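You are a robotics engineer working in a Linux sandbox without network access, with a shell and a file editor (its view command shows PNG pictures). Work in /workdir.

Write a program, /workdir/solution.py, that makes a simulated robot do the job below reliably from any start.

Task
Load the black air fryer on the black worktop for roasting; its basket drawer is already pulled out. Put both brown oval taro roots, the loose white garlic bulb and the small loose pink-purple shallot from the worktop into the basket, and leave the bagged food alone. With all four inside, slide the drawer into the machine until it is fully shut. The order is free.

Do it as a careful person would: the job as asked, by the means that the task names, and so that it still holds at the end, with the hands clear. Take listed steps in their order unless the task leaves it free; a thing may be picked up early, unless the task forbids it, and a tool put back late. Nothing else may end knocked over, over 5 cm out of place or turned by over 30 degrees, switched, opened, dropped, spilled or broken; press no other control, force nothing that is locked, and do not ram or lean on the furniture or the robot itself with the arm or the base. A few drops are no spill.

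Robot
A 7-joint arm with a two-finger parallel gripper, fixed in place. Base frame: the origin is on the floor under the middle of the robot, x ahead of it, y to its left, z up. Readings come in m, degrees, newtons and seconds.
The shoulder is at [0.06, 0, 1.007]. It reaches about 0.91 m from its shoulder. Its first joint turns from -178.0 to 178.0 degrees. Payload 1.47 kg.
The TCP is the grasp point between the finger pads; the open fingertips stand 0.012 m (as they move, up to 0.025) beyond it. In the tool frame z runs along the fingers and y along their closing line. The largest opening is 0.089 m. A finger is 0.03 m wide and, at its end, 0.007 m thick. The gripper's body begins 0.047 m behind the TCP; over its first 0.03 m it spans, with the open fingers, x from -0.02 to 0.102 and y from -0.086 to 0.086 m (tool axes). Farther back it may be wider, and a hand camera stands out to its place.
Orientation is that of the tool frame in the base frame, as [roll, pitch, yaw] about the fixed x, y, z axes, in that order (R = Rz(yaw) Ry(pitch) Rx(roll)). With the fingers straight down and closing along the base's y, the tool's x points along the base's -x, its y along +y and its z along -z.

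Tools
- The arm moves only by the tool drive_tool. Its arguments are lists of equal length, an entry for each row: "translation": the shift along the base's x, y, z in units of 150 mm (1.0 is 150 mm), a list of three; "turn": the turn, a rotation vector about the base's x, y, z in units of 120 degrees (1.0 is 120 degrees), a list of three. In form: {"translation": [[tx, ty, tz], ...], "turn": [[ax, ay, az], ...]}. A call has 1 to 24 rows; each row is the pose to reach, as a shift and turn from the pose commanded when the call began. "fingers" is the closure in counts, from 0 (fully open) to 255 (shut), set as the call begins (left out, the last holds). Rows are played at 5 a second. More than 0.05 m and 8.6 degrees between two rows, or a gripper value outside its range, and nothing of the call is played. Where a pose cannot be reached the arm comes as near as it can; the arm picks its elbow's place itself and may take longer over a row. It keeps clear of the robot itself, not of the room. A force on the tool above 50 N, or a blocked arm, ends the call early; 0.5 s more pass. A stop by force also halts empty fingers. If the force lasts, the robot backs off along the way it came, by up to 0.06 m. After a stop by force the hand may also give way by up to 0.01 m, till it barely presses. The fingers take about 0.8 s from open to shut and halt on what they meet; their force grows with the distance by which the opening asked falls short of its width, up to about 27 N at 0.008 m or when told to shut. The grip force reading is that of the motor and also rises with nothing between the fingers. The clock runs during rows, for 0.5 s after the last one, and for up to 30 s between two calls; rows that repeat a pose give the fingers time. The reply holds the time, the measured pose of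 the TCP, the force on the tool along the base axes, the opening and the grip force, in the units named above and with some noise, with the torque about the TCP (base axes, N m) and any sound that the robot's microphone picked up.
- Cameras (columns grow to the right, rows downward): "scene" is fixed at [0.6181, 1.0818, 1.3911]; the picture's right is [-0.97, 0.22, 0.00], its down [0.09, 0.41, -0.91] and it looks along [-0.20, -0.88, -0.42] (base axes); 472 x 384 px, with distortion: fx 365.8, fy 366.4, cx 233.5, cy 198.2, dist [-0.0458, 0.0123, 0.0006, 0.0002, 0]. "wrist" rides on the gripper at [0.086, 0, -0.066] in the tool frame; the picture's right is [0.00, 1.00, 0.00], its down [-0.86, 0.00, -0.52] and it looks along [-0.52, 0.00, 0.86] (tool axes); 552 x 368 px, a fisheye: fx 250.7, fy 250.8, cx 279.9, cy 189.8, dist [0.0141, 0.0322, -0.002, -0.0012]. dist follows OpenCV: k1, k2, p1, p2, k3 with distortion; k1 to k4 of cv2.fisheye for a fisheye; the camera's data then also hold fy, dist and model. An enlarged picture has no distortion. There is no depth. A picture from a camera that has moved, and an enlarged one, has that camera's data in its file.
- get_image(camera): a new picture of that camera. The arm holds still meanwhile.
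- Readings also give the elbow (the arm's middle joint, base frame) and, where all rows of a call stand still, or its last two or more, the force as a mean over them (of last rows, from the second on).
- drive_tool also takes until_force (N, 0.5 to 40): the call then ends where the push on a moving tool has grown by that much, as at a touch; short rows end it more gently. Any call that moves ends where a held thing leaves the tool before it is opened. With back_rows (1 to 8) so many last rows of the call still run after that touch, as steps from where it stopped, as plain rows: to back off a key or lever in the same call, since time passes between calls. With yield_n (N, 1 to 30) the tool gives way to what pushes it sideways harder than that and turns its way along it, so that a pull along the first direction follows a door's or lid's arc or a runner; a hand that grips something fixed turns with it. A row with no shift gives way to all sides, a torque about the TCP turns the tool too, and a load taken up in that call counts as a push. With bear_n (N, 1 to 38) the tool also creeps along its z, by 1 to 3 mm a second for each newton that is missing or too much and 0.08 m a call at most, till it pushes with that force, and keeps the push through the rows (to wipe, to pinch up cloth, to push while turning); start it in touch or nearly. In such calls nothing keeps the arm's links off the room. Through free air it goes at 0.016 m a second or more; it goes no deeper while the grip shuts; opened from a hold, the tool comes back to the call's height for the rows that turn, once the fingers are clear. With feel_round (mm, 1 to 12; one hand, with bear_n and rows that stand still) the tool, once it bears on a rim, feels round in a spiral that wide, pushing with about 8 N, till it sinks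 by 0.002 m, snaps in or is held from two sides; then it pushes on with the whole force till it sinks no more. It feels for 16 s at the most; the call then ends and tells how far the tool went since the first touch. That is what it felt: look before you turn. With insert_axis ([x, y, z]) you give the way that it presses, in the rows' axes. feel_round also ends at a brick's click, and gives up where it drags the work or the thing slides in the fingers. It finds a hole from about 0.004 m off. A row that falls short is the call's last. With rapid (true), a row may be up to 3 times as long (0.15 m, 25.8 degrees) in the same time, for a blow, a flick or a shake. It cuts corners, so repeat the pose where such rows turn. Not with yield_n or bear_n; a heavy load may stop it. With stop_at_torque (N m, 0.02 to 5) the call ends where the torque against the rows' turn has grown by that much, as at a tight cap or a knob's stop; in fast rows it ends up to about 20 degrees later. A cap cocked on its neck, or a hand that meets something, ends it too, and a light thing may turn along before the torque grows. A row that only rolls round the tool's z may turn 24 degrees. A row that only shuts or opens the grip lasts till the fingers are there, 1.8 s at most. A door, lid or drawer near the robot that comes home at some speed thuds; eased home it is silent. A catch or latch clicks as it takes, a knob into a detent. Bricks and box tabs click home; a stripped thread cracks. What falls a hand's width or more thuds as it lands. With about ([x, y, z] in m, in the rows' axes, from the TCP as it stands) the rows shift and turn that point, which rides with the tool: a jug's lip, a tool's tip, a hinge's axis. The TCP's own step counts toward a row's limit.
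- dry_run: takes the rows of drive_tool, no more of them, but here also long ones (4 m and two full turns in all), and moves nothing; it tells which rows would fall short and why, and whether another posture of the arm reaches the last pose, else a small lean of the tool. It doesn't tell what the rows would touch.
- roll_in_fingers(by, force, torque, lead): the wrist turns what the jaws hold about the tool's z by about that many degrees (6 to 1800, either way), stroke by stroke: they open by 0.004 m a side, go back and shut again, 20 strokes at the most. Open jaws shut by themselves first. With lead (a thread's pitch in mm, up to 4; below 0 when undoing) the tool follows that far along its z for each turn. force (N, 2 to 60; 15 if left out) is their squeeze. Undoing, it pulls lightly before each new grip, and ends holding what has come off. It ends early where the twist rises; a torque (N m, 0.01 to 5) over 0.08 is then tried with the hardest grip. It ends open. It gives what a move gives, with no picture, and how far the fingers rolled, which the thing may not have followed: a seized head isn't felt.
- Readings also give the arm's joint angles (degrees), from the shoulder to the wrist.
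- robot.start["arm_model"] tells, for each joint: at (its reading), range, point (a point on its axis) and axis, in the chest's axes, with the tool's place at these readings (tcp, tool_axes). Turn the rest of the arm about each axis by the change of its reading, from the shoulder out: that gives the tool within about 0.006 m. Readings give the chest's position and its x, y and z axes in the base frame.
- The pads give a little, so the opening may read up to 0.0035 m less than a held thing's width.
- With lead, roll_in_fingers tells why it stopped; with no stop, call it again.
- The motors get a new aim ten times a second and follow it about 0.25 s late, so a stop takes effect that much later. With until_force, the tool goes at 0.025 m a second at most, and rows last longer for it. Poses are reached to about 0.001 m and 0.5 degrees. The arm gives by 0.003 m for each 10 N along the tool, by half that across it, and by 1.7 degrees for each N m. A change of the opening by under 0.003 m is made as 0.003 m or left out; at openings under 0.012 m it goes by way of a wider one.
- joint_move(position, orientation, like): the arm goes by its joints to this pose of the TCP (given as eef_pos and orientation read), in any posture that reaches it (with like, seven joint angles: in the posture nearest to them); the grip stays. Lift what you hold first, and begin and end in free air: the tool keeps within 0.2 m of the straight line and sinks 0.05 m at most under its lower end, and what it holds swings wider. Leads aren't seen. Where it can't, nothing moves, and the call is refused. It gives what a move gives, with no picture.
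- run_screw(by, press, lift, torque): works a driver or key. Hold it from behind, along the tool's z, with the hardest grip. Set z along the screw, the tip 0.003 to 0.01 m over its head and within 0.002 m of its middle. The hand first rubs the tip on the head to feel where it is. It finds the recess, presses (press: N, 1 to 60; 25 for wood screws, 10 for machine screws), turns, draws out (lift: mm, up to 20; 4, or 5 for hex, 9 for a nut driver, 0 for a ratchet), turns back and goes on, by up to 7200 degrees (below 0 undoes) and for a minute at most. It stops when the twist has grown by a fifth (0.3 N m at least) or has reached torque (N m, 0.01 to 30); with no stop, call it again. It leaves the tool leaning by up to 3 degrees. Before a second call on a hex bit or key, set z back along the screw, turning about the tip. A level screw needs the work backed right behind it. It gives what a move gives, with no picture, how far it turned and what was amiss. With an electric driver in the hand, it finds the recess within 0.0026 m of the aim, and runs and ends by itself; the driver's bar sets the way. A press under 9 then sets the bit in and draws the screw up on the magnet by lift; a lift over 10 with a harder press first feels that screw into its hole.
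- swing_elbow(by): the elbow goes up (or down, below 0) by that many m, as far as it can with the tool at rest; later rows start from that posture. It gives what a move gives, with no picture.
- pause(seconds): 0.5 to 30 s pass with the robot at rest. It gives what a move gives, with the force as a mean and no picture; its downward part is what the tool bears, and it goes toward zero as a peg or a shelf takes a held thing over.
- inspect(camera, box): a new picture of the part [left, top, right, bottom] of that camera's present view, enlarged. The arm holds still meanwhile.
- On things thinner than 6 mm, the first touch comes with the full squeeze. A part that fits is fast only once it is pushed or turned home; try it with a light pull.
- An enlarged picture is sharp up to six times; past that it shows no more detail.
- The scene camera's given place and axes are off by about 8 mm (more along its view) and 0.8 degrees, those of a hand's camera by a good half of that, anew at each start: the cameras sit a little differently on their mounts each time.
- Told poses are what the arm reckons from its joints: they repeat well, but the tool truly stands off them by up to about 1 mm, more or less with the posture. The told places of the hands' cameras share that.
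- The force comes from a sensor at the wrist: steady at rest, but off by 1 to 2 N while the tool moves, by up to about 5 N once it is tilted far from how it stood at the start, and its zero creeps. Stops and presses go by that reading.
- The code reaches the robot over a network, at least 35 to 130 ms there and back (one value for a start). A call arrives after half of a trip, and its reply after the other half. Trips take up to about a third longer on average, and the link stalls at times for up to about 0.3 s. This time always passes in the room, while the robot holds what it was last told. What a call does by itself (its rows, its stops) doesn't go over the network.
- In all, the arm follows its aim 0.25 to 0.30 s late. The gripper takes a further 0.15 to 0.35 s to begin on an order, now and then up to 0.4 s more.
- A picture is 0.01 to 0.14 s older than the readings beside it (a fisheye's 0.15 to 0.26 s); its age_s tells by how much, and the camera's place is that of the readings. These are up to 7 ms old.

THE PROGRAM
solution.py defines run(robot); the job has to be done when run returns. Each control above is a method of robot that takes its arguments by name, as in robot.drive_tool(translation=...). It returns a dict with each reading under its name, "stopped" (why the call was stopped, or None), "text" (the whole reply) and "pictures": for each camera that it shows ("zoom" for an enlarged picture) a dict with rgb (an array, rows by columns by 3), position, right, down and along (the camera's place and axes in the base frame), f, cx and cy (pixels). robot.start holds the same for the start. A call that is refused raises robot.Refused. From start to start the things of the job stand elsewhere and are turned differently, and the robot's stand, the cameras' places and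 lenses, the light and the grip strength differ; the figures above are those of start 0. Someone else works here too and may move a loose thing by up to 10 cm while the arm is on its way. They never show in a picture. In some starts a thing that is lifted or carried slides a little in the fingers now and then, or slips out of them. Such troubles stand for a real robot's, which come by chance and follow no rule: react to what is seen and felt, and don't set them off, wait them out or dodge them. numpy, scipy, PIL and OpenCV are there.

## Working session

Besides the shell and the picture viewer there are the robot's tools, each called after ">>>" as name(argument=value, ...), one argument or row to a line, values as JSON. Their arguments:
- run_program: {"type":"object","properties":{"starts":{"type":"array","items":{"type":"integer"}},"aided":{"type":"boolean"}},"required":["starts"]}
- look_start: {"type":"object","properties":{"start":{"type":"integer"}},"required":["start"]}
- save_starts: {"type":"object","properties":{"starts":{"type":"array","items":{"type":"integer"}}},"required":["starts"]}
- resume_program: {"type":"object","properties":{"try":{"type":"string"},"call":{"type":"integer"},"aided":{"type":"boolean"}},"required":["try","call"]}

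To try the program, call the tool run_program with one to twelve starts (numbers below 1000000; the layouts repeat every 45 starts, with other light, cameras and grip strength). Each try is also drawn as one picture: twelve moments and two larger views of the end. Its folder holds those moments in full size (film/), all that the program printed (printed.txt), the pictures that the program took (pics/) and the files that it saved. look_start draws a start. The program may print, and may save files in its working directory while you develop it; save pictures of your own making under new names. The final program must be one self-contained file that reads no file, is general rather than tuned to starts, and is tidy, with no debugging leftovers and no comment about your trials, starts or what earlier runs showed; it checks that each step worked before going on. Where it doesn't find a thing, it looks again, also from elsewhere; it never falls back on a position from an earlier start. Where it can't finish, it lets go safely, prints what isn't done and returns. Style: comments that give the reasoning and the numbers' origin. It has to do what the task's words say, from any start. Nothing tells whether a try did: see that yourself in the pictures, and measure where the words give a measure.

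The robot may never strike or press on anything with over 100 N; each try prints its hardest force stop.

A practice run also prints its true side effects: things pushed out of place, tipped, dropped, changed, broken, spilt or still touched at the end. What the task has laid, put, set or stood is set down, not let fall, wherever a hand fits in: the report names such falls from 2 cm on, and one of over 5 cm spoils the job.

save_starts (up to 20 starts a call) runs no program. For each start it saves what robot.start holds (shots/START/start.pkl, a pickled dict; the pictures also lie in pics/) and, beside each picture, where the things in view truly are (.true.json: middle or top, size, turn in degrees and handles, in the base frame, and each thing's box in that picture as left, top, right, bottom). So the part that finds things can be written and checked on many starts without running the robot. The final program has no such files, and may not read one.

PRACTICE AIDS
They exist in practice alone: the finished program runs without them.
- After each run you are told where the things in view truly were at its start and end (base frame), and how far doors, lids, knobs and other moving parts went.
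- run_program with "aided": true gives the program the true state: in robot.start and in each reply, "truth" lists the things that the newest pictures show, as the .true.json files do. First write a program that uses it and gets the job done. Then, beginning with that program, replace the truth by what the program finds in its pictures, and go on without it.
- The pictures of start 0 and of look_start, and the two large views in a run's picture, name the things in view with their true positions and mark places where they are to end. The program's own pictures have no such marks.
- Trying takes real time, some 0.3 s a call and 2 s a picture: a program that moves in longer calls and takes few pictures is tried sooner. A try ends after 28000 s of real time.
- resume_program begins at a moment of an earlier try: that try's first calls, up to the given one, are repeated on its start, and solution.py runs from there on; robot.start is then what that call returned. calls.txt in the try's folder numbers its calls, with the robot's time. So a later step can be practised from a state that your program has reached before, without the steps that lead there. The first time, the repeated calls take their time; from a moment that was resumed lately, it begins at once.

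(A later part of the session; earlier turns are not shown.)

```bash
cd /workdir && sed -n 1026,1047p solution.py; sed -n 1095,1107p solution.py; ls runs/024_start72007 runs/024_start72007/film; ls runs/024_start72007/pics | tail -8; for f in runs/024_start72007/pics/154_wrist.json runs/024_start81010/pics/155_wrist.json; do cat $f; echo; done; grep -n "FRONT_VIEW =" -B2 -A2 solution.py; grep -n "^TOUCH" solution.py
```

```text
    def play(self, rows, **options):
        """Play poses as rows, and keep what was heard. True if the hand got to the last one."""
        self.sounds = ""
        for part in np.array_split(rows, -(-len(rows) // MOST_ROWS)):
            turns = Rotation.from_matrix(tool_axes(part) @ tool_axes(self.pose).T).as_rotvec()
            self.take_note(self.robot.drive_tool(translation=((part[:, :3] - self.pose[:3]) / SHIFT_UNIT).tolist(),
                                                 turn=(turns / TURN_UNIT).tolist(), **options))
            self.sounds += self.reading.get("heard", "")
            miss = part[-1] - self.pose
            if self.reading["stopped"] or np.linalg.norm(miss[:3]) > 0.004 or np.linalg.norm(miss[3:]) > 3 * DEG:
                return False
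        return True

    def move(self, corners, step=0.025, **options):
        """Go along straight legs. Each corner is repeated, because the arm follows 0.3 s late
        and would otherwise cut it."""
        ends = [self.pose, *corners]
        legs = [np.vstack([between([a, b], step, 7.5 * DEG), b]) for a, b in zip(ends[:-1], ends[1:])]
        return self.play(np.vstack(legs), **options)

    def feel(self, corners, force):
        """Go slowly along straight legs, and stop where the push has grown by force (N). The
    def local(self, pose):
        return self.hand.arm.pose(self.world.fryer, pose)

    def go(self, goal):
        """Go to a pose in the open, feeling the way where it is tight. True on arrival."""
        load, skip = (self.grasp.load(), self.grasp.thing) if self.grasp else (None, None)
        route, room = plan_route(self.world, self.hand.pose, goal, self.hand.gap, load, skip)
        if route is None:
            return False
        if room > self.doubt:
            return self.hand.move(route)
        return self.hand.feel(route, 2 * TOUCH)     # turning the hand shifts the force reading

runs/024_start72007:
calls.txt
film
film.png
pics
printed.txt
solution.py

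runs/024_start72007/film:
00_0s.png
01_22s.png
02_44s.png
03_64s.png
04_86s.png
05_104s.png
06_119s.png
07_140s.png
08_166s.png
09_195s.png
10_230s.png
11_259s.png
115_wrist.json
115_wrist.png
120_wrist.json
120_wrist.png
144_wrist.json
144_wrist.png
154_wrist.json
154_wrist.png
{"position": [0.27, 0.2095, 1.1014], "right": [0.4112, 0.8855, 0.2165], "down": [0.4163, -0.3936, 0.8196], "along": [0.811, -0.2469, -0.5304], "f": 250.7, "cx": 279.9, "cy": 189.8, "fy": 250.8, "dist": [0.0141, 0.0322, -0.002, -0.0012], "model": "fisheye", "age_s": 0.154}
{"position": [0.233, 0.2232, 1.1309], "right": [0.2983, 0.9365, 0.1845], "down": [0.3915, -0.2963, 0.8711], "along": [0.8705, -0.1876, -0.4551], "f": 250.7, "cx": 279.9, "cy": 189.8, "fy": 250.8, "dist": [0.0141, 0.0322, -0.002, -0.0012], "model": "fisheye", "age_s": 0.23}
1069-# the handle shows against the black panel.
1070-HIGH_VIEW = (-0.14, 0.06, 1.24, -10 * DEG, 0, 160 * DEG)
1071:FRONT_VIEW = (-0.21, 0.10, 1.12, -33 * DEG, 0, 160 * DEG)
1072-BASKET_VIEWS = [(-0.08, 0.02, 1.10, 0, 0, 140 * DEG), (-0.07, 0.00, 1.10, 0, 0, 80 * DEG)]
1073-# The place looked at, the spin and the camera's distance. The first three look from three sides,
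1081:TOUCH = 4               # N; the reading is off by up to 2 N while the hand moves
```

View /workdir/runs/024_start72007/film.png

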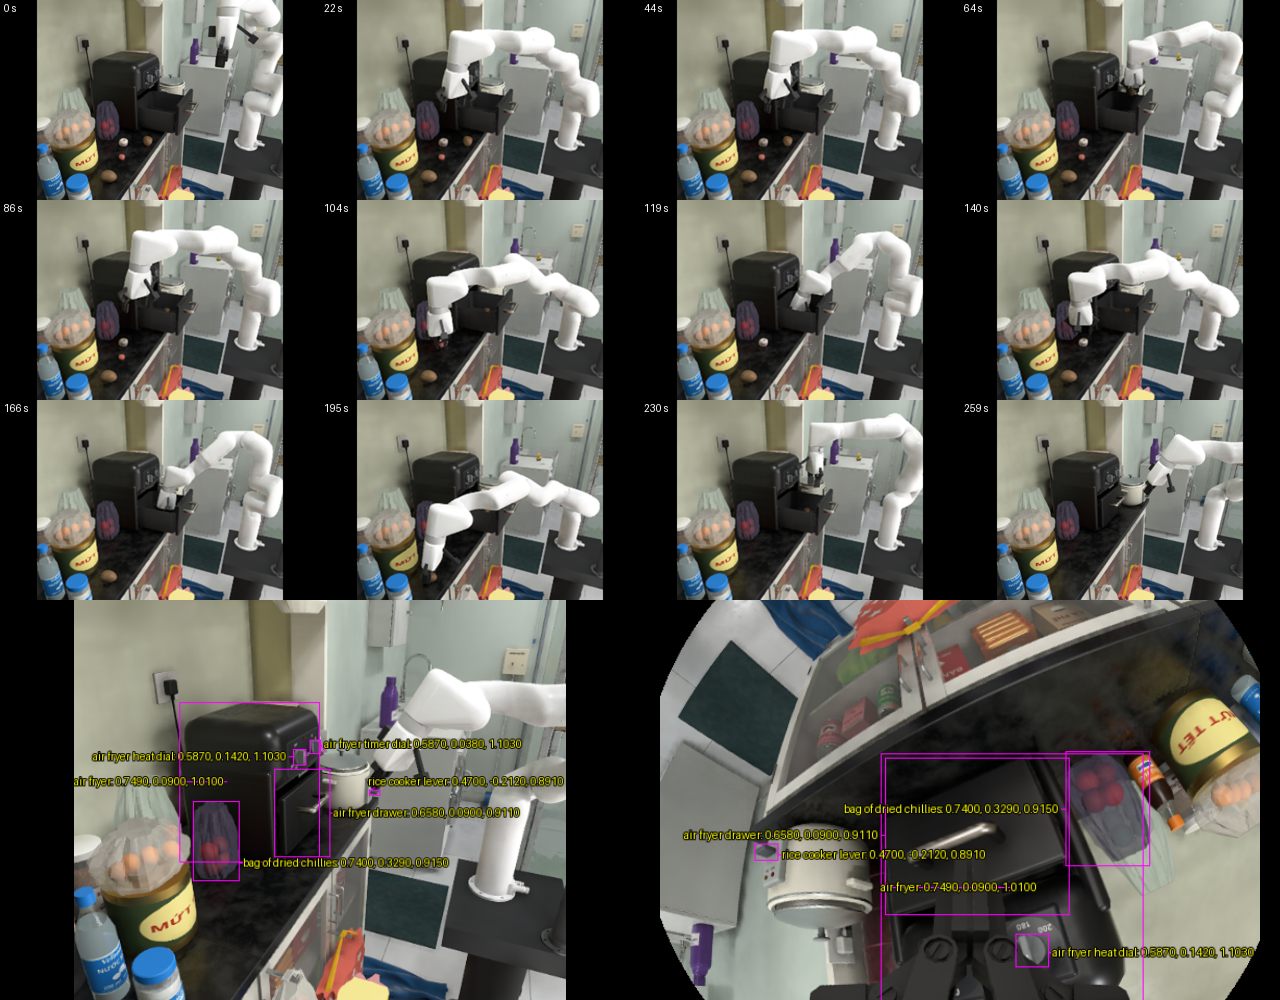

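```bash
cd /workdir && cmp solution.py dev/solution_final1.py && cat > solution.py <<'E'
def run(robot):
    print(robot.start["stopped"])
    print(robot.start["text"])
E
```

```text
(no output)
```

>>> resume_program(
  try="024_start72007",
  call=122,
)

```text
start 72007: the program ran to its end; ended at 258 s after 0 calls; force stops 0; side effects: none; picture: runs/025_start72007/film.png
truly, at the start (base frame, m): taro root middle [0.523, 0.31, 0.841], turned -57.0 degrees; taro root middle [0.558, 0.589, 0.841], turned -159.0 degrees; garlic bulb middle [0.628, 0.369, 0.837], turned 40.0 degrees; shallot middle [0.579, 0.462, 0.833], turned -38.0 degrees; air fryer drawer middle [0.458, 0.09, 0.911], slid to 0.2 (shut 0.0, open 0.2); air fryer heat dial middle [0.587, 0.142, 1.103], turned to 0.0 degrees (shut 0.0, open 230.0)
truly, at the end (base frame, m): air fryer drawer middle [0.658, 0.09, 0.911], slid to 0.0 (shut 0.0, open 0.2); air fryer heat dial middle [0.587, 0.142, 1.103], turned to 0.0 degrees (shut 0.0, open 230.0); air fryer timer dial middle [0.587, 0.038, 1.103], turned to 0.0 degrees (shut 0.0, open 240.0); air fryer middle [0.749, 0.09, 1.01], turned -90.0 degrees; rice cooker lever middle [0.47, -0.212, 0.891], slid to -0.0 (shut 0.0, open 0.016); bag of dried chillies middle [0.74, 0.329, 0.915], turned -90.0 degrees
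truly, parts that move: air fryer drawer slides from 0 (shut) to 200 (open) mm: 200 at the start, -0 to 200 on the way, 0 at the end; air fryer heat dial turns from 0 (shut) to 230 (open) degrees: 0 at the start, 0 to 0 on the way, 0 at the end; air fryer timer dial turns from 0 (shut) to 240 (open) degrees: 0 at the start, 0 to 0 on the way, 0 at the end; rice cooker lever slides from 0 (shut) to 16 (open) mm: -0 at the start, -0 to -0 on the way, -0 at the end
None
t: 257.9
eef_pos: [0.3697, 0.1674, 1.081]
orientation: [166.1, 25.4, 149.2]
force: [-0.5, -0.1, 0.1]
wrist_torque: [0.06, -0.06, -0.01]
finger_gap: 0.0
finger_force: 18.0
joint angles: [175.2, 53.4, -149.7, 144.1, 16.5, 57.7, -137.5]
elbow: [-0.1449, 0.044, 1.2178]
out of reach, approached as far as the arm can: row 8 (row 8: the arm would meet the robot's body; short by 0.01 m and 2.0 degrees)
joints allow a turn about the tool's z of: [0.0, -30.0]
chest position: [0.0001, -0.0, 1.0069]
chest axes: [[1.0, 0.0, 0.0], [0.0, 1.0, 0.0], [0.0, 0.0, 1.0]]
```

```bash
cd /workdir && cp dev/solution_final1.py solution.py && md5sum solution.py && ls -t runs | head -2 && cat runs/$(ls -t runs | head -1)/printed.txt
```

```text
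fc7067cd9f21106a7b96912df842fd4b  solution.py
025_start72007
024_start108014
None
t: 257.9
eef_pos: [0.3697, 0.1674, 1.081]
orientation: [166.1, 25.4, 149.2]
force: [-0.5, -0.1, 0.1]
wrist_torque: [0.06, -0.06, -0.01]
finger_gap: 0.0
finger_force: 18.0
joint angles: [175.2, 53.4, -149.7, 144.1, 16.5, 57.7, -137.5]
elbow: [-0.1449, 0.044, 1.2178]
out of reach, approached as far as the arm can: row 8 (row 8: the arm would meet the robot's body; short by 0.01 m and 2.0 degrees)
joints allow a turn about the tool's z of: [0.0, -30.0]
chest position: [0.0001, -0.0, 1.0069]
chest axes: [[1.0, 0.0, 0.0], [0.0, 1.0, 0.0], [0.0, 0.0, 1.0]]
```

```bash
cd /workdir && md5sum solution.py && cmp solution.py runs/024_start72007/solution.py && echo "same as the file that was tried" && python3 -c "import ast;ast.parse(open('solution.py').read());print('parses')"
```

```text
fc7067cd9f21106a7b96912df842fd4b  solution.py
same as the file that was tried
parses
```

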